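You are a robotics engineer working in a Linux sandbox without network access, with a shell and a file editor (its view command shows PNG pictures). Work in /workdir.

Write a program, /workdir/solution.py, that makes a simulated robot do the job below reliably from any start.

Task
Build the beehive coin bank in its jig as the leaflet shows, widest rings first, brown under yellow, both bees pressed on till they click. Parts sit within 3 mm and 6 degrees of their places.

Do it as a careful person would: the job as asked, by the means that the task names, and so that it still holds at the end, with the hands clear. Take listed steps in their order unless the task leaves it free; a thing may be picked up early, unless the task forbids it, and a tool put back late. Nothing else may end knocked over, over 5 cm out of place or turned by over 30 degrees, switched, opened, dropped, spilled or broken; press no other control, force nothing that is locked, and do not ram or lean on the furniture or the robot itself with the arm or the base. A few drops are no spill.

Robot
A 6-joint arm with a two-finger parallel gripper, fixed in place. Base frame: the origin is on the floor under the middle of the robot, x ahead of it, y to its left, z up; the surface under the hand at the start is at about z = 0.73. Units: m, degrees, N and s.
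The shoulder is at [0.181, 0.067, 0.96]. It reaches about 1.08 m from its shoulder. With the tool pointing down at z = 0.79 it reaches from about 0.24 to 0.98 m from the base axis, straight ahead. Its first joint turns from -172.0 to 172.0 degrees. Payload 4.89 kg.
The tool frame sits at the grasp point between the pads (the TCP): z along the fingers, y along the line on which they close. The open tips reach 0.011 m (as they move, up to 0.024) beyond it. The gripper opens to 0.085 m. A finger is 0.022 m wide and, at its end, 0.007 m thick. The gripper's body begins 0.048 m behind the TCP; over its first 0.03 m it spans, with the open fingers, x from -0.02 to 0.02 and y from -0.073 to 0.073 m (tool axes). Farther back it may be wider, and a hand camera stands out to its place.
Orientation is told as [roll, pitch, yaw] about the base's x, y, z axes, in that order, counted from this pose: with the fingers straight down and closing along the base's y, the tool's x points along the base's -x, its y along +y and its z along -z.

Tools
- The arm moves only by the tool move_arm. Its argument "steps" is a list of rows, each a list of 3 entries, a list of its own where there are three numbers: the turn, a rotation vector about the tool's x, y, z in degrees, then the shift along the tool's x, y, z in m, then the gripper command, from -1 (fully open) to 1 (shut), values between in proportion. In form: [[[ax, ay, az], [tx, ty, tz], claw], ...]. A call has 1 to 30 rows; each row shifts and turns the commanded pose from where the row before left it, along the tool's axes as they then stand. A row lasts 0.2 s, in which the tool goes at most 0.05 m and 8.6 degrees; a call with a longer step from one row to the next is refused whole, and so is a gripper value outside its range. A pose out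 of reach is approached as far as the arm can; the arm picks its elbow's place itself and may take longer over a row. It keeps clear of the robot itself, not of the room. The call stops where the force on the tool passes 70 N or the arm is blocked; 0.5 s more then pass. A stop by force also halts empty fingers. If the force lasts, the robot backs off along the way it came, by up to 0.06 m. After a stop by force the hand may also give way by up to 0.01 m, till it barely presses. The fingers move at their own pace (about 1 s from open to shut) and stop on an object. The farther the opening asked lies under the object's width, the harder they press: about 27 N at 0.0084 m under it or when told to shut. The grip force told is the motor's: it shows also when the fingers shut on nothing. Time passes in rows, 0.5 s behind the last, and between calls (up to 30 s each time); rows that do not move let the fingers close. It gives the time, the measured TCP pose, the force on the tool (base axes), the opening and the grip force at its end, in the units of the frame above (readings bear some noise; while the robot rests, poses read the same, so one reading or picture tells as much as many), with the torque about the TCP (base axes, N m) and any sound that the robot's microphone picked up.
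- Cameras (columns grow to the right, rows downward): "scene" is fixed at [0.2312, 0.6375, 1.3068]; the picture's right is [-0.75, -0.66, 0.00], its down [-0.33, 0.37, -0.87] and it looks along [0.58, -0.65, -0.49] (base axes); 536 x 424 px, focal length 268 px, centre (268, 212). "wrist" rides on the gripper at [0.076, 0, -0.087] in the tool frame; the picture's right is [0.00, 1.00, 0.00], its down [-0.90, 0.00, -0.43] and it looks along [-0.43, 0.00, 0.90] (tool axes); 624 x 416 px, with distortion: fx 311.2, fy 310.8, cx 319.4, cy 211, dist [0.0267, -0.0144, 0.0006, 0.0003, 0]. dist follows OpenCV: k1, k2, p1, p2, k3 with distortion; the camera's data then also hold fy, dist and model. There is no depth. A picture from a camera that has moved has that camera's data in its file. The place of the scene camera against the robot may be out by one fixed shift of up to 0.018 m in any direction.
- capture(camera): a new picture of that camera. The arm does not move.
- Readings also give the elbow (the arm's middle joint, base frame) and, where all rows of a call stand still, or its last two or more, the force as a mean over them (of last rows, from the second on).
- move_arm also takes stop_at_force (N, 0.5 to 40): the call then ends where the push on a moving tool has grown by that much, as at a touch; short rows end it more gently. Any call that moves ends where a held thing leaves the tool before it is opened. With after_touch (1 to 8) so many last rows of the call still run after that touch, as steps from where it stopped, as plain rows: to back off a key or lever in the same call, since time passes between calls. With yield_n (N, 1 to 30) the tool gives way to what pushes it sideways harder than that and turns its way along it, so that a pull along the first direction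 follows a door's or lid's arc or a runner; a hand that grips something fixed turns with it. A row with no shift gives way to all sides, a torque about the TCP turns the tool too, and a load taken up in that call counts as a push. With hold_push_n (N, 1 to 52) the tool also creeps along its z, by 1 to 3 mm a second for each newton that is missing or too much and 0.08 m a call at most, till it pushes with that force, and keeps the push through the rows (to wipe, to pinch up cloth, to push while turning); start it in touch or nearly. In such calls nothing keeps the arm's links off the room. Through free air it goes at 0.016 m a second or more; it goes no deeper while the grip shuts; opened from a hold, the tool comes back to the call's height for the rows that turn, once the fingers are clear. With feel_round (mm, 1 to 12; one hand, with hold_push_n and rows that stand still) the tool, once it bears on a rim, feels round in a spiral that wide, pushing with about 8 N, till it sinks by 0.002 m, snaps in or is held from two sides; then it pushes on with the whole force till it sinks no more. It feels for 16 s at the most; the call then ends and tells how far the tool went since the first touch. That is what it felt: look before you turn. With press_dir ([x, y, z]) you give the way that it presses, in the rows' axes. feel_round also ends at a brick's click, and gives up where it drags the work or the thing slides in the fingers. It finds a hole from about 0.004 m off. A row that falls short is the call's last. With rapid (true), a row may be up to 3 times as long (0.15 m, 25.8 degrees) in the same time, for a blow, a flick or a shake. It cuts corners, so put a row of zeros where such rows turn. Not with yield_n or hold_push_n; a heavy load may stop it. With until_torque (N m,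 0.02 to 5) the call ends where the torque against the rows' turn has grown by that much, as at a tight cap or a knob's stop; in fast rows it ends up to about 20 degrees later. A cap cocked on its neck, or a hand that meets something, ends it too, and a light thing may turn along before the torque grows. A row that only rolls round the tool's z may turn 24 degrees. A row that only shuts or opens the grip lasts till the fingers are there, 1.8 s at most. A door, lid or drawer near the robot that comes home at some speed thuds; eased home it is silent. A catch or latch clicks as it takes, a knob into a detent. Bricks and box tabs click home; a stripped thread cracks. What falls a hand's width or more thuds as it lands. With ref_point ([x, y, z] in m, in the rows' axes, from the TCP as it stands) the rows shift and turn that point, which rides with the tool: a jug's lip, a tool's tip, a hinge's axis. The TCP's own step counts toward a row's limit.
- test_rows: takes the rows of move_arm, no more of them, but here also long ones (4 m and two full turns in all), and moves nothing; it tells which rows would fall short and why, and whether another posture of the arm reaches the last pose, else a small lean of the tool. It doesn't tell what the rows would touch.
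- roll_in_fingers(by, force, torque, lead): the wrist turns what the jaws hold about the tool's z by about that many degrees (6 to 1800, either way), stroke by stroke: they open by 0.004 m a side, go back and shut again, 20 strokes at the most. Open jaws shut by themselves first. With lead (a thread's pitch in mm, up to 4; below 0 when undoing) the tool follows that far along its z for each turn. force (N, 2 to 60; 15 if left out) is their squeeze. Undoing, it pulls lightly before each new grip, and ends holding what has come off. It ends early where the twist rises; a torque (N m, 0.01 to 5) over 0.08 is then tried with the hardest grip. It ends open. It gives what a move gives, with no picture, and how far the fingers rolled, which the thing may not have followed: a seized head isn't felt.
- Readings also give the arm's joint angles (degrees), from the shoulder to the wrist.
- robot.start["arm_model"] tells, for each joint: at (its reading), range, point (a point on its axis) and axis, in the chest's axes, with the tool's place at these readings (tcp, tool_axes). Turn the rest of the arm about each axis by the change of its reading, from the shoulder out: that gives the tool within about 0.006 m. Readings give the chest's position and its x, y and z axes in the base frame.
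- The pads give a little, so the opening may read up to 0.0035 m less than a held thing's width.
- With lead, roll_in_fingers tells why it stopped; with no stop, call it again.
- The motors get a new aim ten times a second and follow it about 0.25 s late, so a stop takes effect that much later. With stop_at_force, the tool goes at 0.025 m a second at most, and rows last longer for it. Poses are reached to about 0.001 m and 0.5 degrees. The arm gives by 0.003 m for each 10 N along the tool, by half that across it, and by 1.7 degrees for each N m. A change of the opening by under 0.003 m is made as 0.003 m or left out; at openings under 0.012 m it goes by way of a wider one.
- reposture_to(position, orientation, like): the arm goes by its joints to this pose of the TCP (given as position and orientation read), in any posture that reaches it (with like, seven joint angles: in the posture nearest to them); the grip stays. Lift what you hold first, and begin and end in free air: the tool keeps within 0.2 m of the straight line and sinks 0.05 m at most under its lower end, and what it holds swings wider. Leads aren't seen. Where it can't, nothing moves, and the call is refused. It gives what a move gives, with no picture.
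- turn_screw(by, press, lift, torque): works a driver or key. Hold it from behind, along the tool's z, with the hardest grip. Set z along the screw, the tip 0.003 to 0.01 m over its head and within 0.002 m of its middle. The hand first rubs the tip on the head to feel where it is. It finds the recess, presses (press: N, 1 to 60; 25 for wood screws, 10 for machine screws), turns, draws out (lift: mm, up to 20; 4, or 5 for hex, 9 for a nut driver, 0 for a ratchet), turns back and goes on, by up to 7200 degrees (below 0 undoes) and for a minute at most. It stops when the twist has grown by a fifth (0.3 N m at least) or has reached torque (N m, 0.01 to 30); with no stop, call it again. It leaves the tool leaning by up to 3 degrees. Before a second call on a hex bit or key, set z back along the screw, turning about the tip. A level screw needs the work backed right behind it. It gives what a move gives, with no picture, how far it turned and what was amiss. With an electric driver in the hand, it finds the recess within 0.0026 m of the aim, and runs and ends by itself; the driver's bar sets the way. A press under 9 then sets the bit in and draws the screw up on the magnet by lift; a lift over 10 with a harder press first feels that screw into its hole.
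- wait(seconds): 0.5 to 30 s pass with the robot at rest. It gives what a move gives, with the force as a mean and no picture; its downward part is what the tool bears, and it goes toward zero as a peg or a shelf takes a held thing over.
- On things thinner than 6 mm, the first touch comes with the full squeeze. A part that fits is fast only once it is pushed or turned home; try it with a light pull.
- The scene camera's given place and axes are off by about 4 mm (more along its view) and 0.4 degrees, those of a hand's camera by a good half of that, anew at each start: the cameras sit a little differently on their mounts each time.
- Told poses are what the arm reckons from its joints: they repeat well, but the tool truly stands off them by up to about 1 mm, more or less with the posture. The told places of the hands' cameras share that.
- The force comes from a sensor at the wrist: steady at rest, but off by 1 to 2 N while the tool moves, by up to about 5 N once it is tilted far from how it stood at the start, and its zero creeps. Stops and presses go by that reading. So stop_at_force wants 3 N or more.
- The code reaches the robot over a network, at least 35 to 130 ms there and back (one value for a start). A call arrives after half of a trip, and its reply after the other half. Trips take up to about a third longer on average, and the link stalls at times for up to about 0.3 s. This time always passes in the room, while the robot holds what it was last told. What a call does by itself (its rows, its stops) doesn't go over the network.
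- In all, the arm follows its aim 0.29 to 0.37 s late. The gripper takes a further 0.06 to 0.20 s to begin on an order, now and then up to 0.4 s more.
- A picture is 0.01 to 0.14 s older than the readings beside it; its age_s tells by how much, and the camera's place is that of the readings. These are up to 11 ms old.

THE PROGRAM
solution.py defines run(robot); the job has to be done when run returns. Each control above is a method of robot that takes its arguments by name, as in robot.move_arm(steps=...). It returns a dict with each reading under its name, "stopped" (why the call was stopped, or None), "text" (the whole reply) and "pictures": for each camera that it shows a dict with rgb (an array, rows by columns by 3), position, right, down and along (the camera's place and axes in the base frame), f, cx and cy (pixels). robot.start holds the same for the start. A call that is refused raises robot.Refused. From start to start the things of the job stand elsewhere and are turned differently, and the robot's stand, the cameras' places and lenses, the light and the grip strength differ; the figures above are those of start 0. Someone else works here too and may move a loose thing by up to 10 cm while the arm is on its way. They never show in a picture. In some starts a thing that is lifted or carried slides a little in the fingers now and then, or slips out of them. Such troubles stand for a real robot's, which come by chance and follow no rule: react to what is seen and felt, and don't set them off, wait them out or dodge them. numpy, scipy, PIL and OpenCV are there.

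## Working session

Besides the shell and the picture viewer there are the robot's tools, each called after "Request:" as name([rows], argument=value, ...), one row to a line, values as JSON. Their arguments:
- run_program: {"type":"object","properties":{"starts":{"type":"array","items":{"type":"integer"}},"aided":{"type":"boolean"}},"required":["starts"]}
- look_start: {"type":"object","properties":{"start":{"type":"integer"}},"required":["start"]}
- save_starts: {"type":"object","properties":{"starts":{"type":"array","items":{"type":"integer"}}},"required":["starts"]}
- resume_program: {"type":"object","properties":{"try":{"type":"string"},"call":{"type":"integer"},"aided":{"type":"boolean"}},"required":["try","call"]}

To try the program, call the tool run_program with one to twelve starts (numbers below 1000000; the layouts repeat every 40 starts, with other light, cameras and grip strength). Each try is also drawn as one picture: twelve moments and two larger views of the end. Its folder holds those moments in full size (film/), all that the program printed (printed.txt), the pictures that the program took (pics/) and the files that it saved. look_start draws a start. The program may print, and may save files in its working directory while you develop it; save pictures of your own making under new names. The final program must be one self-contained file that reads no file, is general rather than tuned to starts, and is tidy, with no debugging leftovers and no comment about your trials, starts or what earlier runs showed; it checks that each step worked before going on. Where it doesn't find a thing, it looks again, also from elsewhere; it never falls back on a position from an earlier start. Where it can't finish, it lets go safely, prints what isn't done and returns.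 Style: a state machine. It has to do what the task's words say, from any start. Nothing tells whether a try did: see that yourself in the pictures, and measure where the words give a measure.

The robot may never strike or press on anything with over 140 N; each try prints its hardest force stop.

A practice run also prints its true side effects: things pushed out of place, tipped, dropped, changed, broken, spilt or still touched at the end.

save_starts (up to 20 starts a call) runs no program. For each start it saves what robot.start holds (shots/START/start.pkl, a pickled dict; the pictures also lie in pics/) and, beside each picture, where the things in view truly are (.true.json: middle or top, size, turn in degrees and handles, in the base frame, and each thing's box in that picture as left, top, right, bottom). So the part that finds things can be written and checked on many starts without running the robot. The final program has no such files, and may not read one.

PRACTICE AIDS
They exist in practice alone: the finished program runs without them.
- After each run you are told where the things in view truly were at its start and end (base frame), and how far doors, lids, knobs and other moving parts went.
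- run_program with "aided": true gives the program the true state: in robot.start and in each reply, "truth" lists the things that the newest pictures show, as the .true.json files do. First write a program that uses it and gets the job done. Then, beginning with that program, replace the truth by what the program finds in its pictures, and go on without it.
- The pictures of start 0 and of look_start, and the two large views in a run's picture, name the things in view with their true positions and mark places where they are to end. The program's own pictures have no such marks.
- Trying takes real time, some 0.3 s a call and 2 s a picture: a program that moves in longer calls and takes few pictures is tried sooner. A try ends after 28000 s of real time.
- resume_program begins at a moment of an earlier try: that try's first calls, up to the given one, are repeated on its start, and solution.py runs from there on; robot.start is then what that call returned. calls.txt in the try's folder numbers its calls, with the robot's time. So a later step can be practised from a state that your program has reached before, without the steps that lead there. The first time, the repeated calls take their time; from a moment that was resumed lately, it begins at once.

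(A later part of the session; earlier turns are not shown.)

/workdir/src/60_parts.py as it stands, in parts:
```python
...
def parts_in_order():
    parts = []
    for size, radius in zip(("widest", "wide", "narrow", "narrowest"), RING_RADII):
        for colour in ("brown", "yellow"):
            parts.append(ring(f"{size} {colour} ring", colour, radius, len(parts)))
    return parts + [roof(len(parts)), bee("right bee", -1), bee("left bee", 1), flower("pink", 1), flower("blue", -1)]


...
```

```bash
cd /workdir && cat src/60_parts.py src/70_bench.py
```

```text
# ---------------------------------------------------------------- the parts and their order

@dataclass(eq=False)
class Grasp:
    tool: np.ndarray            # the tool's pose in the part's frame
    width: float                # of the part between the pads
    opening: float              # of the fingers as they come
    failures: int = 0


@dataclass(eq=False)
class Way:
    """Grasps with which a part is brought to its seat or, where rests are given, laid down in one of them."""
    grasps: list
    detour: float = 0           # the room for the hand that it must gain to be worth its trouble
    rests: list = None
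    edge_on: bool = False       # the hand's camera cannot make the part out from these grasps


@dataclass(eq=False)
class Part:
    name: str
    kind: str
    shape: Shape
    seat: np.ndarray            # where it is to end, in the plinth's frame
    entry: float                # how far above its seat it meets its dowel or hole
    ways: list
    pinches: tuple              # how far under its width the fingers are told to close, until they grip firmly
    push: float                 # the force at which it is no longer lowered
    symmetry: int = 180         # the least turn about its z that leaves it the same
    pose: np.ndarray = None     # where it was last seen
    ruled_out: list = field(default_factory=list)
    fitted: bool = False
    clicked: bool = False
    tries: int = 0

    @property
    def solid(self):
        return transform(self.pose, self.shape.solid)

    @property
    def hover(self):
        return self.entry + 0.012

    def see_at(self, where):
        """Takes a new pose, of its alike turns the one nearest to the last."""
        last = where if self.pose is None else self.pose
        self.pose = min((where @ spin(turn) for turn in range(0, 360, self.symmetry)),
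                        key=lambda turned: angle_between(turned, last))


def grasp_at(point, depth, width, roll, slant=0, then=np.eye(4), play=0.016):
    """The pads meet the point at this depth behind their tips.

    The tool is rolled about the part's z, slanted from it about the line on which the fingers close,
    and then moved in its own frame.
    """
    tool = pose(point, (0, 0, roll)) @ pose(turn=(0, slant, 0)) @ TOOL_DOWN @ then
    return Grasp(backed(tool, tip_reach(width) - depth), width, min(width + play, FULL_OPENING))


def any_way_round(rest):
    return [spin(turn) @ rest for turn in range(0, 360, 90)]


def plate(name, shape, radius, level, ways):
    """A small plate may be taken across its flats. One that leans is taken by its faces and let down at a slant."""
    width = 2 * apothem(radius)
    flats = [grasp_at(CARD / 2 * UP, 0.0045, width, roll) for roll in (90, -90, 30, -30, 150, -150)
             if width < FULL_OPENING - 0.01]
    faces = [grasp_at(transform(spin(roll), (radius - 0.019, 0, CARD / 2)), 0, CARD, roll + skew, 90, spin(twist), play)
             for play in (0.016, 0.008) for skew in (0, 30, -30) for roll in range(0, 360, 30) for twist in (90, -90)]
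    ways = ways + [Way(flats, 0.005), Way(faces, 0.015, any_way_round(shape.rests[1]), edge_on=True)]
    z = PLINTH_HEIGHT + level * CARD
    return Part(name, "plate", shape, pose(z * UP), DOWEL_TOP - z, ways, pinches=(0.0027, 0.009), push=6)


def ring(name, colour, radius, level):
    """It is taken by a wall of its window; where a dowel is in the way, at a slant with the fingers' corners."""
    shape = plate_shape(colour, radius, (apothem(radius) - RING_WALL, WINDOW_HALF_WIDTH))
    walls = [(side * (apothem(radius) - RING_WALL / 2), roll, play)
             for play in (0.016, 0.007) for side in (-1, 1) for roll in (90, -90)]
    upright = [grasp_at((x, 0, CARD / 2), 0.0045, RING_WALL, roll, play=play) for x, roll, play in walls]
    slanted = [grasp_at((x, 0, 0.0015), 0, RING_WALL, roll, side * 45, pose((side * FINGER_HALF_WIDTH, 0, 0)), play)
               for x, roll, play in walls for side in (-1, 1)]
    return plate(name, shape, radius, level, [Way(upright), Way(slanted, 0.010, shape.rests[:1])])


def roof(level):
    return plate("roof", plate_shape("orange", ROOF_RADIUS, SLOT_HALF), ROOF_RADIUS, level, [])


def bee(name, side):
    """One that lies is first turned to point outward, and then stood up."""
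    def grasps(z, depth, rolls, slants):
        return [grasp_at(z * UP, depth, 2 * BEE_RADIUS, roll, slant) for roll in rolls for slant in slants]

    shape, flats = bee_shape(), range(0, 360, 45)
    ways = [Way(grasps(0.007, 0.004, (90, -90, 45, -45, 135, -135), (0,))),
            Way(grasps(0.014, 0.005, flats, (45, -45)), 0.012, shape.rests[:1]),
            Way(grasps(0.010, 0.007, flats, (90, -90)), 0.02, shape.rests[1:2])]
    return Part(name, "bee", shape, pose((0, side * DOWEL_Y, DOWEL_TOP - BEE_SOCKET)), BEE_SOCKET, ways,
                pinches=(0.009, 0.018), push=25)


def flower(colour, side):
    """The head is soft, and a pinch of more than a millimetre may crush it. One on its head is first laid flat."""
    def grasps(rolls, slants, depth=0.010, play=0.016):
        return [grasp_at((FLOWER_LENGTH - CARD / 2) * UP, depth, 2 * apothem(FLOWER_RADIUS) if roll % 60 else 0.0302,
                         roll, slant, play=play) for roll in rolls for slant in slants]

    shape, flats, corners = flower_shape(colour), range(30, 360, 60), range(0, 360, 60)
    ways = [Way(grasps(flats, (0,)) + grasps(flats, (0,), 0.006, 0.008)), Way(grasps(corners, (-25,), 0.006), 0.02),
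            Way(grasps(corners, (75, -75, 45, 105, -105)), 0.03, shape.rests[1:2]),
            Way(grasps(flats, (145,), 0.002), 0.03, any_way_round(tipped(FLOWER_LENGTH / 2, FLOWER_RADIUS, 88)))]
    seat = pose((FLOWER_HOLE[0], side * FLOWER_HOLE[1], PLINTH_HEIGHT - FLOWER_HOLE_DEPTH))
    return Part(f"{colour} flower", "flower", shape, seat, FLOWER_HOLE_DEPTH, ways,
                pinches=(0.0009,), push=3, symmetry=60)


def parts_in_order():
    parts = []
    for size, radius in zip(("widest", "wide", "narrow", "narrowest"), RING_RADII):
        for colour in ("brown", "yellow"):
            parts.append(ring(f"{size} {colour} ring", colour, radius, len(parts)))
    return parts + [roof(len(parts)), bee("right bee", -1), bee("left bee", 1), flower("pink", 1), flower("blue", -1)]


def offset_from(part, where, target):
    """How far a pose of the part is from a target: sideways, upward, in tilt and in heading."""
    local = inverse(target) @ where
    x, y, z = transform(local, part.shape.middle) - part.shape.middle
    return float(np.hypot(x, y)), float(z), tilt(local), abs(wrap(heading(local), part.symmetry))


def is_near(part, where, target, length, angle):
    aside, up, lean, turn = offset_from(part, where, target)
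    return max(aside, abs(up)) < length and max(lean, turn) < angle


def clearance(tool, opening, obstacles):
    """The least gap between the hand at this pose and the obstacle points; below zero they collide."""
    local = transform(inverse(tool), obstacles)
    local = local[np.linalg.norm(local - [0, 0, -0.1], axis=1) < 0.22]
    boxes = np.vstack([finger_boxes(opening), BODY_BOXES])
    gaps = np.maximum(boxes[:, :1] - local, local - boxes[:, 1:]).max(axis=2)
    return float(gaps.min(initial=0.05))


def hand_points(tool, opening):
    return transform(tool, np.vstack([box_corners(box) for box in (*finger_boxes(opening), *BODY_BOXES)]))


# ---------------------------------------------------------------- what is known of the bench

def softened(errors, scale):
    """Errors whose squares grow only slowly beyond the scale, so that stray edges weigh little."""
    return np.sign(errors) * scale * np.sqrt(np.log1p((errors / scale) ** 2))


def calibrate(shape, site, correction, views, height_known):
    """Fits the wrist camera's mount and the plinth's pose to the plinth's edges in several views.

    Returns both, and whether the result can be trusted.
    """
    scale = np.array([0.001, 0.001, 0.001, 1, 1, 1])
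    free = np.array([1, 1, 0 if height_known else 1, 0, 0, 1])
    told = np.r_[correction[:3, 3], turn_between(np.eye(4), correction)] / scale
    for reach in (0.012, 0.006, 0.003, 0.0015):
        views = [View(view.picture, correction, view.fingers) for view in views]
        edges = [find_edges(shape, site, view, reach) for view in views]

        def residuals(values):
            mount, where = nudged(np.eye(4), values[:6] * scale), nudged(site, values[6:] * scale * free)
            for view in views:
                view.camera = view.told @ mount
            errors = np.concatenate([misfit(where, view, e) for view, e in zip(views, edges)])
            return np.r_[softened(errors, max(0.4, 250 * reach)), values * np.repeat([0.2, 4, 0.01, 0.01], 3)]

        fit = least_squares(residuals, np.r_[told, np.zeros(6)])
        told = fit.x[:6]
        correction, site = nudged(np.eye(4), told * scale), nudged(site, fit.x[6:] * scale * free)
    share = (abs(fit.fun[:-12]) < 0.55).sum() / max(sum(e[3] for e in edges), 1)
    return correction, site, share > 0.6 and np.linalg.norm(correction[:3, 3]) < 0.015


class Bench:
    """Where the plinth (the site) and the parts are, and what stands in the hand's way."""

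    def __init__(self):
        self.plinth = plinth_shape()
        self.parts = parts_in_order()
        self.site = None
        self.stands = []

    def seat(self, part):
        return self.site @ part.seat

    def floors(self):
        """The level surfaces that a part may lie on, from the top down: their poses and half sizes."""
        stack = sum(CARD for part in self.parts if part.fitted and part.kind == "plate")
        levels = [(PLINTH_HEIGHT + stack, (apothem(ROOF_RADIUS), ROOF_RADIUS))] if stack else []
        levels += [(PLINTH_HEIGHT, PLINTH_HALF), (0, BOARD_HALF), (-BOARD_HEIGHT, WORK_AREA_HALF)]
        return [(raised(self.site, height), np.array(half)) for height, half in levels]

    def floor(self, points):
        """The height of the surface at each of these places."""
        offsets = abs(transform(inverse(self.site), points)[..., :2])
        return np.max([np.where((offsets < half).all(-1), floor[2, 3], TABLE_Z) for floor, half in self.floors()], axis=0)

    def headroom(self, points):
        return float((points[..., 2] - self.floor(points)).min())

    def dowels(self):
        return [transform(self.site, column((0, side * DOWEL_Y), DOWEL_RADIUS, PLINTH_HEIGHT, DOWEL_TOP))
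                for side in (-1, 1)]

    def hive(self):
        """The dowels and the parts that are fitted, as separate bodies."""
        return self.dowels() + [part.solid for part in self.parts if part.fitted]

    def leaflet(self):
        z, y = np.mgrid[-BOARD_HEIGHT:LEAFLET_HEIGHT:0.008, -LEAFLET_HALF_WIDTH:LEAFLET_HALF_WIDTH:0.008].reshape(2, -1)
        return transform(self.site, np.c_[LEAFLET_FOOT + z * np.tan(np.radians(LEAFLET_LEAN)), y, z])

    def obstacles(self, but=None):
        """Points on all that stands on the board."""
        jig = prism(rectangle(*np.add(PLINTH_HALF, JIG_WALL)), JIG_HEIGHT)
        stand = prism(rectangle(STAND_HALF, STAND_HALF), STAND_HEIGHT)
        return np.vstack([transform(self.site, np.vstack([self.plinth.solid, jig])), *self.dowels(),
                          *[transform(where, stand) for where in self.stands],
                          *[part.solid for part in self.parts if part is not but and part.pose is not None]])

    def spare_places(self):
        """Poses on the board beside the plinth, with their x pointing away from it."""
        return [self.site @ pose((x, side * y, 0), (0, 0, side * 90))
                for x in (-0.09, -0.025, 0.04) for y in (0.18, 0.23, 0.28) for side in (-1, 1)]

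    def find_plinth(self, views):
        board, half = pose((*WORK_AREA_MIDDLE, TABLE_Z + BOARD_HEIGHT)), np.array(WORK_AREA_HALF)
        fits = [anneal(self.plinth, guess, views, (0.006, 0.006, 0, 0, 0, 6), blur=0.006)
                for guess in guesses(self.plinth, views, self.plinth.rests, board, -half, half, 2)]
        where, score = max(fits, key=lambda fit: fit[1], default=(None, 0))
        if score > 0.45:
            self.site = pose(where[:3, 3], (0, 0, wrap(heading(where), 180)))
        return score > 0.45

    def turn_to_holes(self, views):
        """Of the plinth's two ways round, takes the one that has the flowers' holes on dark spots."""
        holes = [(FLOWER_HOLE[0], side * FLOWER_HOLE[1], PLINTH_HEIGHT) for side in (-1, 1)]
        self.site = min((self.site, self.site @ spin(180)), key=lambda site: sum(
            sample(view.image, view.project(transform(site, holes))).sum() for view in views))

    def follow_plinth(self, view, hidden):
        """Notes how far the plinth has slid within its jig."""
        where, share, hits = polish(self.plinth, self.site, [view.without(self.hive() + [hidden])], FLAT, (0.002, 0.001))
        if share > 0.7 and hits > 20 and distance(where, self.site) < 0.003:
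            self.site = where

    def find_hole(self, part, view):
        """Moves a flower's seat on to the dark spot that the picture shows close by."""
        grid = np.mgrid[-44:45, -44:45, :1][..., 0].T * 0.00025
        pixels = view.project(transform(self.seat(part), grid + FLOWER_HOLE_DEPTH * UP))
        spot = np.linalg.norm(grid[22:-22, 22:-22], axis=2) > HOLE_RADIUS
        match = cv2.matchTemplate(sample(view.image, pixels).sum(2), np.float32(spot), cv2.TM_CCOEFF_NORMED)
        _, score, _, (x, y) = cv2.minMaxLoc(match)
        if score > 0.8:
            part.seat = part.seat @ pose(grid[y + 22, x + 22])

    def screened(self, part, views, height):
        """The views without the things above this height that may hide the part or be taken for it."""
        others = [other.solid for other in self.parts if other is not part and other.pose is not None
                  and (other.fitted or part.kind == "bee" and other.shape.colour == "yellow")]
        hidden = [body for body in self.dowels() + others if body[:, 2].max() > height + 0.002]
        return [view.without(hidden) for view in views]

    def recognise(self, part, guess, views, fallen=False):
        """Fits the part from a guess. Returns its pose and how sure that is, where 1 is sure enough."""
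        shape = part.shape
        views = self.screened(part, views, transform(guess, shape.solid)[:, 2].min())
        if part.kind == "plate":
            spread = (0.008, 0.008, 0.01, 14, 14, 8) if fallen else (0.004, 0.004, 0.004, 4, 4, 6)
            rough, _ = anneal(shape, guess, views, spread, rounds=20 if fallen else 12)
            where, share, hits = best_polish(shape, [guess] + [rough @ spin(turn) for turn in (0, 60, -60)], views)
            floor, sureness = self.floor(where[:3, 3]), min(share / 0.72, hits / 40)
            if tilt(where) < 2.5 and abs(where[2, 3] - floor) < 0.003:
                where = polish(shape, at_height(levelled(where), floor), views, FLAT, (0.002, 0.001))[0]
        else:
            where, score = anneal(shape, guess, views, (0.002, 0.002, 0, 0, 0, 20), blur=0.002)
            if fallen:
                askew, its_score = anneal(shape, where, views, (0.003, 0.003, 0.005, 20, 20, 20), blur=0.002, rounds=16)
                where, score = max((where, score), (askew, 0.75 * its_score), key=lambda fit: fit[1])
            if part.kind == "flower" and tilt(where) < 1:
                where = polish(shape, where, views, FLAT, (0.002, 0.001))[0]
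            sureness = score / 0.52
        middle = transform(where, shape.middle)
        possible = self.headroom(middle) > 0 and transform(inverse(self.site), middle)[0] < LEAFLET_FOOT + 0.02
        return where, sureness * possible

    def candidates(self, part, views, near, fallen):
        """Guesses of where the part is: where it was, upright on the board, then in any rest on any floor."""
        floors, rests = self.floors(), part.shape.rests
        low, high = -np.array(WORK_AREA_HALF), np.array([LEAFLET_FOOT, WORK_AREA_HALF[1]])
        others = [(floor, poses, True) for poses in (rests[:1], rests[1:]) for floor in floors] if fallen else []
        if near is not None:
            yield near, False
            centre = transform(inverse(self.site), near[:3, 3])[:2]
            low, high = centre - 0.12, centre + 0.12
        for (floor, half), poses, askew in [(floors[-2], rests[:1], False)] + others:
            patch = np.maximum(low, -half - 0.01), np.minimum(high, half + 0.01)
            if (patch[0] < patch[1]).all():
                for guess in guesses(part.shape, self.screened(part, views, floor[2, 3]), poses, floor, *patch, 5):
                    yield guess, askew

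    def locate(self, part, views, near=None, fallen=True):
        """Looks for a loose part, round a pose if one is given. Returns its likeliest pose and how sure that is."""
        twins = [other.pose for other in self.parts
                 if other.kind == part.kind == "bee" and other is not part and other.pose is not None]
        best = None, 0
        for guess, askew in self.candidates(part, views, near, fallen):
            where, sureness = self.recognise(part, guess, views, askew)
            if sureness > best[1] and not (any(is_near(part, where, other, 0.012, 180) for other in twins)
                                           or any(is_near(part, where, other, 0.006, 20) for other in part.ruled_out)):
                best = where, sureness
            if best[1] > 1.2:
                break
        return best

    def on_seat(self, part, views):
        """The part's pose if the pictures show it on or in its seat, else None."""
        shape, seat = part.shape, self.seat(part)
        if part.kind == "plate":
            views = [view.without(self.dowels()) for view in views]
            where, share, hits = polish(shape, seat, views, reaches=(0.0015, 0.001))
            return seat if share > 0.6 and hits > 25 and is_near(part, where, seat, 0.004, 4) else None
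        where, score = anneal(shape, seat, views, (0.003, 0.003, 0, 0, 0, 10), blur=0.002)
        if part.kind == "bee":
            return seat if score > 0.5 and distance(where, seat) < 0.004 else None
        rise = polish(shape, where, views, (1, 1, 1, 0, 0, 1), (0.002, 0.001))[0][2, 3] - seat[2, 3]
        where = polish(shape, where, views, FLAT, (0.002, 0.001))[0]
        return where if score > 0.55 and rise < 0.005 and distance(where, seat) < 0.011 else None
```

```bash
cd /workdir && cat src/80_build.py
```

```text
# ---------------------------------------------------------------- the state machine

class Build:
    """Each state is a method that does one step, checks it and returns the next state."""

    def __init__(self, robot):
        self.arm, self.bench = Arm(robot), Bench()
        self.views = []
        self.calibrations = 0
        self.part = None        # the part that is being fitted
        self.way = None         # the way that is chosen for it, and the grasp of that way
        self.grip = None
        self.held = None        # its pose in the tool's frame, while it is in the hand
        self.target = None      # the pose that it is being brought to
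        self.setbacks = 0       # stops and misses since it was taken
        self.trouble = None     # why the job is given up

    def run(self):
        state = self.find_plinth
        while state:
            try:
                state = state()
            except self.arm.robot.Refused as refusal:
                state = None if self.trouble else self.give_up(f"a call was refused ({refusal})")
        missing = [part.name for part in self.bench.parts if not part.fitted]
        print(f"Not done, as {self.trouble}: {', '.join(missing)}." if missing else "The beehive is built.")

    # ------------------------------------------------------------ planning

    def over_site(self, x, y, z, yaw):
        return tool_pose(self.bench.site[:3, 3] + (x, y, z), yaw)

    def room(self, tool, opening, obstacles):
        """The gap that hand and wrist keep at this pose, as far as it matters; far below zero if out of reach."""
        reach = self.arm.reach
        if abs(yaw_and_lean(tool)[0]) > YAW_LIMIT or lean_of(tool) > LEAN_LIMIT or not reach.allows(tool):
            return -1.0
        wrist = min(np.linalg.norm(obstacles - joint, axis=1).min() for joint in reach.joints(tool)) - 0.07
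        floor = self.bench.headroom(hand_points(tool, opening)) + 0.0045
        return min(clearance(tool, opening, obstacles), wrist, floor, ENOUGH_ROOM)

    def grasp_pose(self, grasp):
        """The tool's pose for this grasp, with the fingers clear of the floor."""
        tool = self.part.pose @ grasp.tool
        return raised(tool, max(0.0015 - self.bench.headroom(hand_points(tool, grasp.width)), 0))

    def grasp_room(self, grasp, obstacles):
        """The gap that the hand keeps on its way to this grasp."""
        tool = self.grasp_pose(grasp)
        if distance(tool, self.part.pose @ grasp.tool) > 0.009:
            return -1.0
        return min(self.room(backed(tool, back), grasp.opening, obstacles) for back in (0, 0.02, LOOK_BACK))

    def choose_grasp(self):
        """Picks the most direct way that leaves the hand room. Returns whether there is one."""
        part, best = self.part, -np.inf
        obstacles = np.vstack([self.bench.obstacles(but=part), self.bench.leaflet()])
        for way in part.ways:
            for index, grasp in enumerate(way.grasps if best < ENOUGH_ROOM - way.detour else []):
                tool, room = part.pose @ grasp.tool, self.grasp_room(grasp, obstacles)
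                cost = (way.detour + 0.001 * index / len(way.grasps) + 0.003 * grasp.failures
                        + 8 * max(0.001 - room, 0) + 0.2 * (0.016 + grasp.width - grasp.opening)
                        + 2e-5 * lean_of(tool) + 1e-5 * abs(yaw_and_lean(tool)[0] - 90) + 0.01 * (tool - part.pose)[0, 3])
                if room > -0.003 and room - cost > best:
                    best, self.way, self.grip = room - cost, way, grasp
        return best > -np.inf

    def choose_target(self):
        """Of the poses that the chosen way may bring the part to, picks the one that leaves most room."""
        part, bench = self.part, self.bench
        obstacles, yaw_now = bench.obstacles(but=part), yaw_and_lean(self.arm.aim)[0]

        def merit(target):
            tool = target @ inverse(self.held)
            return (self.room(tool, self.grip.width, obstacles) - 2e-5 * lean_of(tool)
                    - 1e-5 * abs(yaw_and_lean(tool)[0] - yaw_now))

        def space(place):
            gap = np.linalg.norm(obstacles - place[:3, 3], axis=1).min()
            return min(gap, 0.09) - 0.01 * distance(place, part.pose) - 0.05 * np.hypot(*place[:2, 3])

        if self.way.rests:
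            spare = max(bench.spare_places(), key=space)
            places, step = [spare @ rest for rest in self.way.rests], 15
        else:
            places, step = [bench.seat(part)], part.symmetry
        self.target = max((place @ spin(turn) for place in places for turn in range(0, 360, step)), key=merit)

    def above_target(self, rise):
        """The tool's pose at which the held part is this far above its target."""
        return raised(self.target, rise) @ inverse(self.held)

    def rise(self):
        return (self.arm.pose @ self.held)[2, 3] - self.target[2, 3]

    # ------------------------------------------------------------ moves and looks

    def travel(self, goal):
        """Goes to the goal: straight if the empty hand has room on the way, else over all that is near."""
        arm, obstacles = self.arm, self.bench.obstacles(but=self.part if self.held is not None else None)
        path = [arm.aim] + arm.path(arm.aim, goal, 0.015)
        if self.held is None and min(clearance(tool, arm.width, obstacles) for tool in path) > 0.015:
            return arm.move(goal)
        load = np.zeros((0, 3)) if self.held is None else transform(self.held, self.part.shape.solid)
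        hang = max(tool[2, 3] - np.vstack([hand_points(tool, arm.width), transform(tool, load)])[:, 2].min()
                   for tool in path)
        gaps = np.min([np.linalg.norm(obstacles[:, :2] - tool[:2, 3], axis=1) for tool in path], axis=0)
        top = obstacles[gaps < 0.13, 2].max(initial=self.bench.site[2, 3] + FLOWER_LENGTH)
        return arm.move_over(goal, top + hang + 0.018)

    def lies_still(self):
        """Looks whether the part is still where it was seen."""
        where, sureness = self.bench.recognise(self.part, self.part.pose, [self.arm.look()])
        return sureness > 0.8 and is_near(self.part, where, self.part.pose, 0.005, 20)

    def squeeze(self):
        """Closes the fingers, further if the gripper is weak. Returns whether they stopped on the part."""
        arm = self.arm
        for pinch in self.part.pinches:
            arm.grip(self.grip.width - pinch)
            if arm.reply["finger_force"] > 12:
                break
        return abs(arm.width - self.grip.width) < 0.004

    def lift_clear(self):
        """Lifts the part gently until it is above all that stands close by. Returns whether nothing held it."""
        solid = transform(self.arm.pose @ self.held, self.part.shape.solid)
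        obstacles = self.bench.obstacles(but=self.part)
        close = cKDTree(solid[:, :2]).query(obstacles[:, :2])[0] < 0.005
        rise = obstacles[close, 2].max(initial=0) - solid[:, 2].min() + 0.004
        return rise < 0 or not self.arm.touch(raised(self.arm.aim, rise), 10)

    def measure(self):
        """Looks how the part lies in the hand. Returns the view if the part is there, else None."""
        arm, shape = self.arm, self.part.shape
        view, expected = arm.look(), arm.pose @ self.held
        if self.part.kind == "plate":
            rough, _ = anneal(shape, expected, [view], (0.002, 0.001, 0.004, 1, 4, 1), arm.pose[:3, :3], 0.002)
            where, share, hits = best_polish(shape, [expected, raised(expected, -0.005), rough], [view])
            seen = share > 0.7 and hits > 30
        else:
            where, score = anneal(shape, expected, [view], (0, 0, 0.004, 0, 0, 0), blur=0.002)
            seen = score > 0.45
        if seen:
            self.held = inverse(arm.pose) @ where
        return view if seen else None

    def let_go(self):
        """Opens the fingers a little and draws them back off the part."""
        arm = self.arm
        arm.grip(min(self.grip.width + 0.010, self.grip.opening))
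        self.part.pose, self.held = arm.pose @ self.held, None
        arm.move(backed(arm.aim, 0.008), step=0.004, stop_at_force=8)
        arm.move(backed(arm.aim, 0.035))

    # ------------------------------------------------------------ states: getting to know the bench

    def find_plinth(self):
        arm, bench = self.arm, self.bench
        if self.calibrations == 0 and bench.find_plinth([arm.look_from_the_side()]):
            return self.calibrate
        for y in (0, 0.25, -0.25):
            arm.move_over(tool_pose((WORK_AREA_MIDDLE[0] - 0.1, y, TABLE_Z + 0.33), 0), TABLE_Z + 0.3)
            if bench.find_plinth([arm.look()]):
                return self.calibrate
        return self.give_up("the plinth is nowhere to be seen")

    def calibrate(self):
        """Looks at the plinth from several sides."""
        arm, bench = self.arm, self.bench
        self.calibrations += 1
        if self.calibrations > 3:
            return self.give_up("the plinth could not be measured")
        arm.move(self.over_site(-0.05, 0, 0.29, 0))
        self.views = [arm.look()]
        if not bench.find_plinth(self.views):
            return self.find_plinth
        bench.site = polish(bench.plinth, bench.site, self.views, FLAT, (0.012, 0.005, 0.002))[0]
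        for x, z, yaw in ((-0.03, 0.29, 90), (-0.03, 0.29, -90), (-0.075, 0.12, -90), (-0.075, 0.12, 90)):
            if z < DOWEL_TOP and arm.claw < 1:
                arm.grip(0)
            arm.move(self.over_site(x, 0, z, yaw))
            self.views.append(arm.look())
        arm.correction, bench.site, trusted = calibrate(bench.plinth, bench.site, np.eye(4), self.views, False)
        return self.feel_height if trusted else self.find_plinth

    def feel_height(self):
        """Touches the plinth, whose height the pictures cannot tell from the camera's."""
        arm, bench = self.arm, self.bench
        spot = bench.site @ tool_pose((0.010 - PLINTH_HALF[0], 0, PLINTH_HEIGHT + tip_reach(0)), 90)
        back = arm.aim
        arm.move(at_height(spot, back[2, 3]))
        touched = arm.touch(raised(spot, 0.015), 6) or arm.touch(raised(spot, -0.02), 4)
        error = arm.pose[2, 3] - spot[2, 3]
        arm.move(raised(spot, 0.14))
        if not touched or abs(error) > 0.016:
            return self.find_plinth
        arm.correction, bench.site, _ = calibrate(bench.plinth, raised(bench.site, error), arm.correction, self.views, True)
        self.views = [View(view.picture, arm.correction, view.fingers) for view in self.views[:3]]
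        bench.turn_to_holes(self.views)
        return self.survey

    def survey(self):
        for part in self.bench.parts:
            where, sureness = self.bench.locate(part, self.views, fallen=False)
            part.pose = where if sureness > 0.6 else None
            if part.kind == "flower" and part.pose is not None:
                self.bench.stands.append(part.pose)
        return self.next_part

    # ------------------------------------------------------------ states: one part after the other

    def next_part(self):
        self.part = next((part for part in self.bench.parts if not part.fitted), None)
        return self.find if self.part else self.inspect

    def find(self):
        """Looks at the part from just behind its grasp, until it lies where the hand expects it."""
        arm, part = self.arm, self.part
        part.tries += 1
        if part.tries > MOST_TRIES:
            return self.give_up(f"the {part.name} could not be fitted")
        if part.pose is None or not self.choose_grasp():
            return self.search
        arm.grip(self.grip.opening)
        self.travel(backed(self.grasp_pose(self.grip), LOOK_BACK))
        if self.way.edge_on:
            return self.grasp
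        expected = part.pose
        where, sureness = self.bench.locate(part, [arm.look()], near=expected)
        as_expected = where is not None and is_near(part, where, expected, 0.008, 20)
        if sureness < (0.8 if as_expected else 1):
            self.grip.failures += 1
            part.ruled_out.append(expected)
            return self.search
        part.see_at(where)
        return self.grasp if as_expected else self.find

    def search(self):
        """Looks over the middle of the bench, first from where the part was last, and then farther out."""
        arm, bench, part, views = self.arm, self.bench, self.part, []
        x, y = (0, 0) if part.pose is None else np.clip(part.pose[:2, 3] - bench.site[:2, 3], (-0.3, -0.3), (-0.02, 0.3))
        arm.grip(FULL_OPENING)
        for spots, enough in ((((x, y, 0), (-0.03, 0, 90), (-0.03, 0, -90)), 0.9),
                              (((-0.03, -0.2, -90), (-0.22, 0, 0), (-0.03, 0.2, 90)), 0.35)):
            for x, y, yaw in spots:
                self.travel(self.over_site(x, y, 0.27, yaw))
                views.append(arm.look())
            if bench.on_seat(part, views[:3]) is not None:
                return self.verify
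            where, sureness = bench.locate(part, views)
            if sureness > enough:
                part.see_at(where)
                return self.find
        if not part.ruled_out:
            return self.give_up(f"the {part.name} is nowhere to be seen")
        part.ruled_out.clear()
        return self.search

    def grasp(self):
        """Brings the fingers round the part, looks whether it is still there, and closes them."""
        arm, part = self.arm, self.part
        tool = self.grasp_pose(self.grip)
        if self.grasp_room(self.grip, self.bench.obstacles(but=part)) < -0.004:
            return self.find
        arm.move(backed(tool, LOOK_BACK - 0.015))
        arm.touch(tool, 5)
        if distance(arm.pose, tool) < 0.004 and (self.way.edge_on or self.lies_still()):
            if self.squeeze():
                off = (inverse(arm.pose) @ tool)[:3, 3]
                self.held, self.setbacks = shifted(inverse(tool) @ part.pose, off * [1, 0, 1]), 0
                part.ruled_out.clear()
                self.choose_target()
                on_seat = not self.way.rests and is_near(part, part.pose, self.bench.seat(part), 0.011, 180)
                return self.straighten if on_seat else self.carry
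            arm.grip(self.grip.opening)
        self.grip.failures += 1
        arm.move(backed(tool, LOOK_BACK))
        return self.search if self.way.edge_on else self.find

    def carry(self):
        """Brings the part over its target."""
        if not self.lift_clear() or not self.travel(self.above_target(self.part.hover)):
            return self.recover
        return self.lay_down if self.way.rests else self.align

    def align(self):
        """Measures how the part lies in the hand and, where it matters, where its seat is now."""
        part, bench = self.part, self.bench
        view = self.measure()
        if not view:
            return self.recover
        turn = inverse(bench.seat(part)) @ self.target
        if part.kind == "flower":
            bench.find_hole(part, view)
        elif self.setbacks:
            bench.follow_plinth(view, transform(self.arm.pose @ self.held, part.shape.solid))
        self.target = bench.seat(part) @ turn
        return self.insert

    def insert(self):
        """Lowers the part on to its seat. A flower that misses its hole slides in the fingers unfelt."""
        arm, part, clicks = self.arm, self.part, self.arm.clicks
        arm.move(self.above_target(part.hover - 0.003))
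        if part.kind == "flower":
            arm.touch(self.above_target(part.entry - 0.006), part.push)
            if not self.measure() or self.rise() > part.entry - 0.003:
                return self.recover
        if not arm.lost_hold:
            arm.touch(self.above_target(-0.002 - 0.0004 * part.push), part.push)
        if self.setbacks > 1 and self.rise() > part.entry - 0.005 and not arm.lost_hold:
            arm.push_down(part.push, feel_round=5)
        part.clicked = arm.clicks > clicks
        if self.rise() > part.entry - 0.005 and not part.clicked:
            return self.recover
        self.let_go()
        return self.verify

    def straighten(self):
        """Sets a part upright that is already on or in its seat."""
        self.arm.touch(self.above_target(0), self.part.push)
        self.let_go()
        return self.verify

    def verify(self):
        """Looks whether the part is on its seat."""
        arm, bench, part = self.arm, self.bench, self.part
        above = at_height(arm.aim, max(arm.aim[2, 3], bench.site[2, 3] + DOWEL_TOP + 0.035))
        arm.move(above, tool_pose(above[:3, 3], yaw_and_lean(above)[0]))
        where = bench.on_seat(part, [arm.look()])
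        if where is None:
            return self.search
        part.pose = where
        if part.kind == "bee" and not part.clicked:
            return self.press
        part.fitted = is_near(part, where, bench.seat(part), 0.0025, 5)
        return self.next_part

    def press(self):
        """Presses a bee that sits on its dowel with the shut fingers until it clicks."""
        arm, part, clicks = self.arm, self.part, self.arm.clicks
        head = self.bench.seat(part) @ tool_pose((0, 0, BEE_HEIGHT + tip_reach(0)), 90)
        arm.grip(0)
        self.travel(raised(head, 0.018))
        arm.touch(raised(head, -0.02), 35)
        if arm.clicks == clicks:
            arm.push_down(50)
        part.clicked = arm.clicks > clicks or arm.pose[2, 3] < head[2, 3] + 0.001
        arm.move(raised(head, 0.018))
        part.tries += 1
        arm.grip(0.04)
        return self.verify if part.tries <= MOST_TRIES else self.give_up(f"the {part.name} does not click")

    def recover(self):
        """After a stop or a miss: tries again if the part is still in the hand, else looks where it fell."""
        arm, part = self.arm, self.part
        self.setbacks += 1
        if part.kind == "flower":
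            holding = self.measure()
        else:
            arm.send(arm.still(2))
            holding = arm.reply["finger_force"] > 5
        if not holding:
            self.let_go()
            return self.verify if is_near(part, part.pose, self.target, part.hover + 0.01, 180) else self.search
        if self.setbacks > MOST_SETBACKS:
            self.grip.failures += 1
            return self.put_back
        if offset_from(part, arm.pose @ self.held, self.target)[0] > 0.01 or self.way.rests:
            return self.carry
        return self.align if not arm.touch(self.above_target(part.hover), 10) else self.recover

    def put_back(self):
        """Brings the part back to where it was taken."""
        self.target = self.part.pose
        self.lift_clear()
        self.travel(self.above_target(self.part.hover if self.part.kind == "flower" else 0.02))
        return self.lay_down

    def lay_down(self):
        self.arm.move(self.above_target(0.02))
        self.arm.touch(self.above_target(-0.002), 4)
        self.let_go()
        return self.finish if self.trouble else self.find

    # ------------------------------------------------------------ states: the end

    def inspect(self):
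        """Looks once more at the flowers, which sit loosely."""
        self.travel(self.over_site(-0.04, 0, DOWEL_TOP + 0.07, 90))
        view = self.arm.look()
        for part in self.bench.parts:
            where = self.bench.on_seat(part, [view]) if part.kind == "flower" else part.pose
            if where is None or not is_near(part, where, self.bench.seat(part), 0.0035, 6):
                self.part, part.fitted = part, False
                return self.find
        return self.finish

    def give_up(self, reason):
        self.trouble = reason
        return self.finish if self.held is None else self.put_back

    def finish(self):
        """Takes the hand clear of the work."""
        arm = self.arm
        if self.bench.site is not None:
            arm.move_over(self.over_site(-0.22, 0, 0.26, yaw_and_lean(arm.aim)[0]), self.bench.site[2, 3] + 0.22)


def run(robot):
    Build(robot).run()
```

```bash
cd /workdir && cat dev/hook.py dev/drop.py dev/x2.py dev/x3.py dev/x4.py dev/make.py dev/tr.sh dev/lib.py; ls; ls runs 2>/dev/null | tail -30; ls shots | wc -l
```

```text
# ---- dev hook
import pickle, time as _time, traceback
np.set_printoptions(precision=1, suppress=True, linewidth=170)
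class Spy:
    def __init__(s, robot):
        s._r=robot; s.start=robot.start; s.Refused=robot.Refused; s.log=[]; s.tag=''; s.truth={}; s.build=None; s.before=None
    def __getattr__(s, name):
        f=getattr(s._r,name)
        def call(**kw):
            r=(s.before and s.before(s,name,kw)) or f(**kw)
            s.log.append((name,s.tag,kw,{k:v for k,v in r.items() if k!='pictures'}))
            if r.get('truth'): s.truth=r['truth']
            return r
        return call
TN={'roof':'slotted hive roof','right bee':'bee cap','left bee':'bee cap','pink flower':'pink card flower','blue flower':'blue card flower'}
def vs_truth(spy,part,where):
    L=[t for t in spy.truth or [] if t['name']==TN.get(part.name,part.name)]
    if not L or where is None: return ''
    c=transform(where,part.shape.middle); t=min(L,key=lambda t:np.linalg.norm(c-t['centre']))
    return f"err {(c-t['centre'])*1000} yaw {wrap(heading(where)-t['yaw']-90,part.symmetry):.1f} tilt {tilt(where):.1f}/{t['tilt']}"
INJECT=None; STATE=None; AFTER=None
def run(robot):
    if 'position' not in robot.start: robot.start={**robot.wait(seconds=0.5),'arm_model':robot.start['arm_model']}
    spy=Spy(robot); b=Build(spy); spy.build=b; spy.before=INJECT
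    out=open('trace.txt','w'); state=b.find_plinth; seq=[]; states=[]
    if STATE:
        st=pickle.loads(STATE[1]); b.bench.site,b.arm.correction,b.bench.stands,b.arm.claw=st['site'],st['corr'],st['stands'],STATE[2]
        for p,(w,f) in zip(b.bench.parts,st['parts']):
            p.pose,p.fitted,p.clicked=w,f,f
            if p.name==st['part']: b.part=p
        state=getattr(b,STATE[0])
    try:
        while state:
            name=state.__name__; spy.tag=name+':'+(b.part.name if b.part else ''); t0=_time.process_time(); n0=len(spy.log)
            states.append((name,len(spy.log),pickle.dumps(dict(site=b.bench.site,corr=b.arm.correction,stands=b.bench.stands,held=b.held,part=b.part and b.part.name,parts=[(p.pose,p.fitted) for p in b.bench.parts]))))
            state=state(); r=b.arm.reply; info=''
            if name in('calibrate','feel_height'): info=f"site {b.bench.site[:3,3]*1000} {heading(b.bench.site):.2f} mount {b.arm.correction[:3,3]*1000} {turn_between(np.eye(4),b.arm.correction)*10}"
            elif name=='survey': info=' '.join('-' if p.pose is None else '+' for p in b.bench.parts)
            elif name in('find','search') and b.part: info=vs_truth(spy,b.part,b.part.pose)
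            elif b.held is not None: info=f"held {b.held[:3,3]*1000} "+(vs_truth(spy,b.part,b.arm.pose@b.held) if name=='align' else '')
            print(f"{len(spy.log):4d} {r['clock']:6.1f} cpu{_time.process_time()-t0:4.1f} {spy.tag:32s} w{r['gripper_width']*1000:.1f} f{r['finger_force']} {info}",[x[3].get('heard') for x in spy.log[n0:] if x[3].get('heard')] or '',file=out,flush=True)
            seq.append(name)
            if AFTER: state=AFTER(spy,b,name,state)
            if name=='next_part':
                if seq[1:]!=['grasp','carry','align','insert','verify','next_part'] and 'survey' not in seq: print(spy.tag[10:],' '.join(x[:3] for x in seq))
                seq=[]
        print('last:',' '.join(x[:3] for x in seq),b.trouble,[p.name for p in b.bench.parts if not p.fitted][:1])
    except Exception: print(traceback.format_exc()[-900:])
    pickle.dump(spy.log,open('log.pkl','wb')); pickle.dump(states,open('states.pkl','wb'))

# ---- injected drops
RNG=None; DROPS={}; SEED=0; WHEN=('carry',); LATE=0
def INJECT(spy,name,kw):
    global RNG
    b=spy.build; st,_,pn=spy.tag.partition(':')
    if RNG is None: RNG=np.random.default_rng(SEED+int(b.arm.reply['joint angles'][0]*10)%1000+int(b.arm.reply['clock']*10))
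    if name!='move_arm' or b.held is None or st not in WHEN or DROPS.get(pn,0)<=0 or b.way.rests: return None
    rows=kw['steps']
    if st=='carry' and 'stop_at_force' in kw: return None
    DROPS[pn]-=1
    k=int(RNG.integers(min(max(3,int(LATE*len(rows))),len(rows)-1),len(rows))); claw=rows[0][2]; op=float(max(1-(b.grip.width+0.012)/0.0425,-1))
    r=spy._r.move_arm(steps=(rows[:k]+[[a,t,op] for a,t,_ in rows[k:k+2]]+[[[0,0,0],[0,0,0],op]]*2)[:30])
    r=dict(spy._r.move_arm(steps=[[[0,0,0],[0,0,0],claw]])); r['stopped']='row 1: the held thing left the tool'
    b.part.tries=0; spy.dropped=True
    return r

DROPS={'pink flower':1,'blue flower':1}; SEED=2; LATE=0.3; MOST_TRIES=10

DROPS={p.name:1 for p in parts_in_order() if p.kind=='plate'}
def AFTER(spy,b,name,state):
    if name=='next_part' and b.part and b.part.kind!='plate': return None
    return state

def AFTER(spy,b,name,state):
    return None if name=='next_part' else state
import glob,sys
s=''.join(open(f).read() for f in sorted(glob.glob('/workdir/src/*.py')))
for h in sys.argv[1:]: s+=open('/workdir/dev/'+h+'.py').read()
compile(s,'s','exec'); open('/workdir/solution.py','w').write(s); print(len(s.split('\n')),'lines')
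#!/bin/bash
# short trace: tr.sh DIR [from] [count]
tail -n +${2:-1} $1/trace.txt | head -${3:-70} | sed 's/cpu *[0-9.]* //; s/  */ /g; s/ ring//; s/ flower//; s/\[ /[/g' | cut -c1-125
import glob,pickle,json,sys,time
import numpy as np
np.set_printoptions(precision=2,suppress=True,linewidth=170)
from PIL import Image
for f in sorted(glob.glob('/workdir/src/*.py')): exec(compile(open(f).read(),f,'exec'))
_st=pickle.load(open('/workdir/shots/0/start.pkl','rb'))
def _tool(r): return placed(np.block([[Rotation.from_euler('xyz',r['orientation'],degrees=True).as_matrix(),np.zeros((3,1))],[np.zeros((1,3)),np.ones((1,1))]])@TOOL_DOWN,r['position'])
NOM=inverse(_tool(_st))@camera_pose(_st['pictures']['wrist'])
M14=pose([-0.00064,-0.00284,0.00158],[0.09,-0.03,0.08])
def fing(p,w): return [transform(camera_pose(p)@inverse(NOM),box_corners(b)) for b in finger_boxes(w)]
def loadv(f,corr=np.eye(4)):
    d=pickle.load(open(f,'rb')); p=d['pic']
    v=View(p,corr,fing(p,d['width'])); v.truth=d.get('truth'); return v
def loadpic(png,corr=np.eye(4),width=0.028):
    p=json.load(open(png[:-4]+'.json')); p['rgb']=np.array(Image.open(png).convert('RGB'))
    if 'wrist' in png: return View(p,corr,fing(p,width))
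    return View(p)
def sheet(ims,cols,out='/tmp/a.png',sc=1):
    h=max(i.shape[0] for i in ims); w=max(i.shape[1] for i in ims); rows=-(-len(ims)//cols)
    W=np.zeros((rows*h,cols*w,3),np.uint8)
    for k,i in enumerate(ims): W[k//cols*h:k//cols*h+i.shape[0],k%cols*w:k%cols*w+i.shape[1]]=np.clip(i,0,255)
    Image.fromarray(W).resize((int(cols*w*sc),int(rows*h*sc)),Image.LANCZOS).save(out)
PAL={'green':(0,200,0),'yellow':(255,255,0),'amber':(120,120,0),'brown':(170,90,60),'orange':(255,120,0),'pink':(255,120,220),'blue':(40,80,255),'black':(70,0,110),'pale':(150,150,150)}
def classes(v):
    out=np.zeros_like(v.image)
    for n in ['pale','black','amber','green','brown','yellow','orange','pink','blue']:
        m=v.colour(n)[...,None]; out=out*(1-m)+m*np.array(PAL[n])
    return out
def outline_mask(v,im):
    im=im.copy(); e=cv2.morphologyEx(v.clear,cv2.MORPH_GRADIENT,np.ones((2,2)))>0; im[e]=(255,0,0); return im
SH={}
for i,n in enumerate(['widest','wide','narrow','narrowest']):
    for c in ('brown','yellow'): SH[f'{n} {c} ring']=plate_shape(c,RING_RADII[i],(apothem(RING_RADII[i])-RING_WALL,WINDOW_HALF_WIDTH))
SH['slotted hive roof']=plate_shape('orange',ROOF_RADIUS,SLOT_HALF); SH['hive plinth']=plinth_shape(); SH['bee cap']=bee_shape()
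for c in ('pink','blue'): SH[c+' card flower']=flower_shape(c)
def tpose(t):
    sh=SH[t['name']]; c=np.array(t['centre'])
    if t['name']=='hive plinth': c=np.r_[c[:2],0.75]
    else: c=c-sh.middle
    return pose(c,(0,0,t['yaw']+90))
def perr(a,b): return np.r_[(a[:3,3]-b[:3,3])*1000,wrap(heading(a)-heading(b),180),tilt(a)]
def draw(v,items,gain=1.2):
    im=np.clip(v.image*gain,0,255).astype(np.uint8); im=cv2.resize(im,None,fx=2,fy=2,interpolation=cv2.INTER_CUBIC)
    for sh,P in items:
        if sh.rim is not None:
            for q in v.project(transform(P,sh.rim[0])): cv2.circle(im,tuple(np.round(q*2+0.5).astype(int).tolist()),1,(255,0,255),-1)
        if sh.balls:
            e=transform(inverse(P),v.eye)[None]
            for col,pts,nr,w in sh.marks:
                ex=exposure(sh,e,pts,nr,False)[0]
                for q in v.project(transform(P,pts))[ex>0.4]: cv2.circle(im,tuple(np.round(q*2+0.5).astype(int).tolist()),1,{'amber':(255,0,0),'black':(0,255,255),'pale':(0,0,255)}.get(col,(0,255,0)) if w>0 else (255,255,255),-1)
    return im
class Run:
    def __init__(s,d):
        s.d=d; s.log=pickle.load(open(d+'/log.pkl','rb')); s.states=[(n,i,pickle.loads(b)) for n,i,b in pickle.load(open(d+'/states.pkl','rb'))]
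        s.caps=[i for i,e in enumerate(s.log) if e[0]=='capture']
        s.files=sorted(glob.glob(d+'/pics/*.png')); s.files=[f for f in s.files if not f.split('/')[-1].startswith('000_')]
        s.files=s.files[len(s.files)-len(s.caps):]
        assert len(s.files)==len(s.caps),(len(s.files),len(s.caps))
    def state(s,i): return [x for x in s.states if x[1]<=i][-1][2]
    def find(s,pat): return [i for i in s.caps if pat in s.log[i][1]]
    def reply(s,i): return [e[3] for e in s.log[:i+1] if 'position' in e[3]][-1]
    def tool(s,i): return _tool(s.reply(i))
    def view(s,i,corr=None):
        f=s.files[s.caps.index(i)]; p=json.load(open(f[:-4]+'.json')); p['rgb']=np.array(Image.open(f).convert('RGB'))
        if 'scene' in f: return View(p)
        v=View(p,s.states[-1][2]['corr'] if corr is None else corr,[transform(s.tool(i),box_corners(b)) for b in finger_boxes(s.reply(i)['gripper_width'])]); v.truth=s.log[i][3].get('truth'); return v
    def bench(s,i):
        st=s.state(i); b=Bench(); b.site=st['site'] if st['site'] is not None and (i>s.states[2][1] or s.states[0][0]!='find_plinth') else s.states[3][2]['site']; b.stands=st['stands']
        for p,(w,f) in zip(b.parts,st['parts']): p.pose,p.fitted=w,f
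        return b
def crop(v,items,pos,half=0.04,size=300,gain=1.3):
    q=v.project(np.array(pos)); r=max(int(half*v.pixels_per_metre(np.array(pos))),8); k=size/(2*r)
    im=cv2.resize(cv2.getRectSubPix(np.clip(v.image*gain,0,255).astype(np.float32),(2*r,2*r),tuple(map(float,q))),(size,size),interpolation=cv2.INTER_CUBIC)
    im=np.clip(im,0,255).astype(np.uint8)
    for sh,P in items:
        e=transform(inverse(P),v.eye)[None]
        groups=[(transform(P,sh.rim[0]),(255,0,255))] if not sh.balls else [(transform(P,pts)[exposure(sh,e,pts,nr,j>=len(sh.marks))[0]>0.4],({'amber':(255,0,0),'black':(0,255,255),'pale':(0,0,255)}.get(col,(255,255,0)) if w>0 else (255,255,255))) for j,(col,pts,nr,w) in enumerate(sh.marks+sh.halo)]
        for pts,c in groups:
            for p in v.project(pts): cv2.circle(im,tuple(np.round((p-q)*k+size/2-0.5).astype(int).tolist()),1,c,-1)
    return im
class FakeRobot:
    def __init__(s,R,i): s.start={**_st,**R.reply(i)}
def build_at(R,i):
    B=Build(FakeRobot(R,i)); B.bench=R.bench(i); n=R.state(i)['part']; B.part=[p for p in B.bench.parts if p.name==n][0]; return B
def rooms(B):
    ob=np.vstack([B.bench.obstacles(but=B.part),B.bench.leaflet()])
    for k,w in enumerate(B.part.ways):
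        for g in w.grasps:
            t=B.grasp_pose(g); r=[B.room(backed(t,b),g.opening,ob)*1000 for b in (0,0.03,0.06)]
            if min(r)>-500: print(k,t[:3,3]*1000,f'yaw {yaw_and_lean(t)[0]:.0f} lean {lean_of(t):.0f} up {distance(t,B.part.pose@g.tool)*1000:.1f}',np.array(r))
dev
pics
runs
shots
solution.py
solution_v2_clean.py
src
src_v1
src_v2
src_v3
start0
020_start30
020_start31
020_start32
020_start33
020_start34
021_start26
021_start35
021_start36
021_start37
022_start26
023_start36
024_start22
025_start34
025_start38
025_start39
025_start42
025_start44
025_start47
025_start48
025_start51
026_start1
026_start39
026_start5
026_start9
027_start1
027_start39
027_start9
028_start1
028_start12
028_start39
40
```

```bash
cd /workdir && cp -r src src_v4 && cat > dev/x3.py <<'EOF'

DROPS={p.name:1 for p in parts_in_order() if p.kind=='plate'}; LATE=0.6; SEED=5
def AFTER(spy,b,name,state):
    if name=='next_part' and b.part and b.part.kind!='plate': return None
    return state
EOF
python3 dev/make.py hook drop x3
```

```text
1501 lines
```

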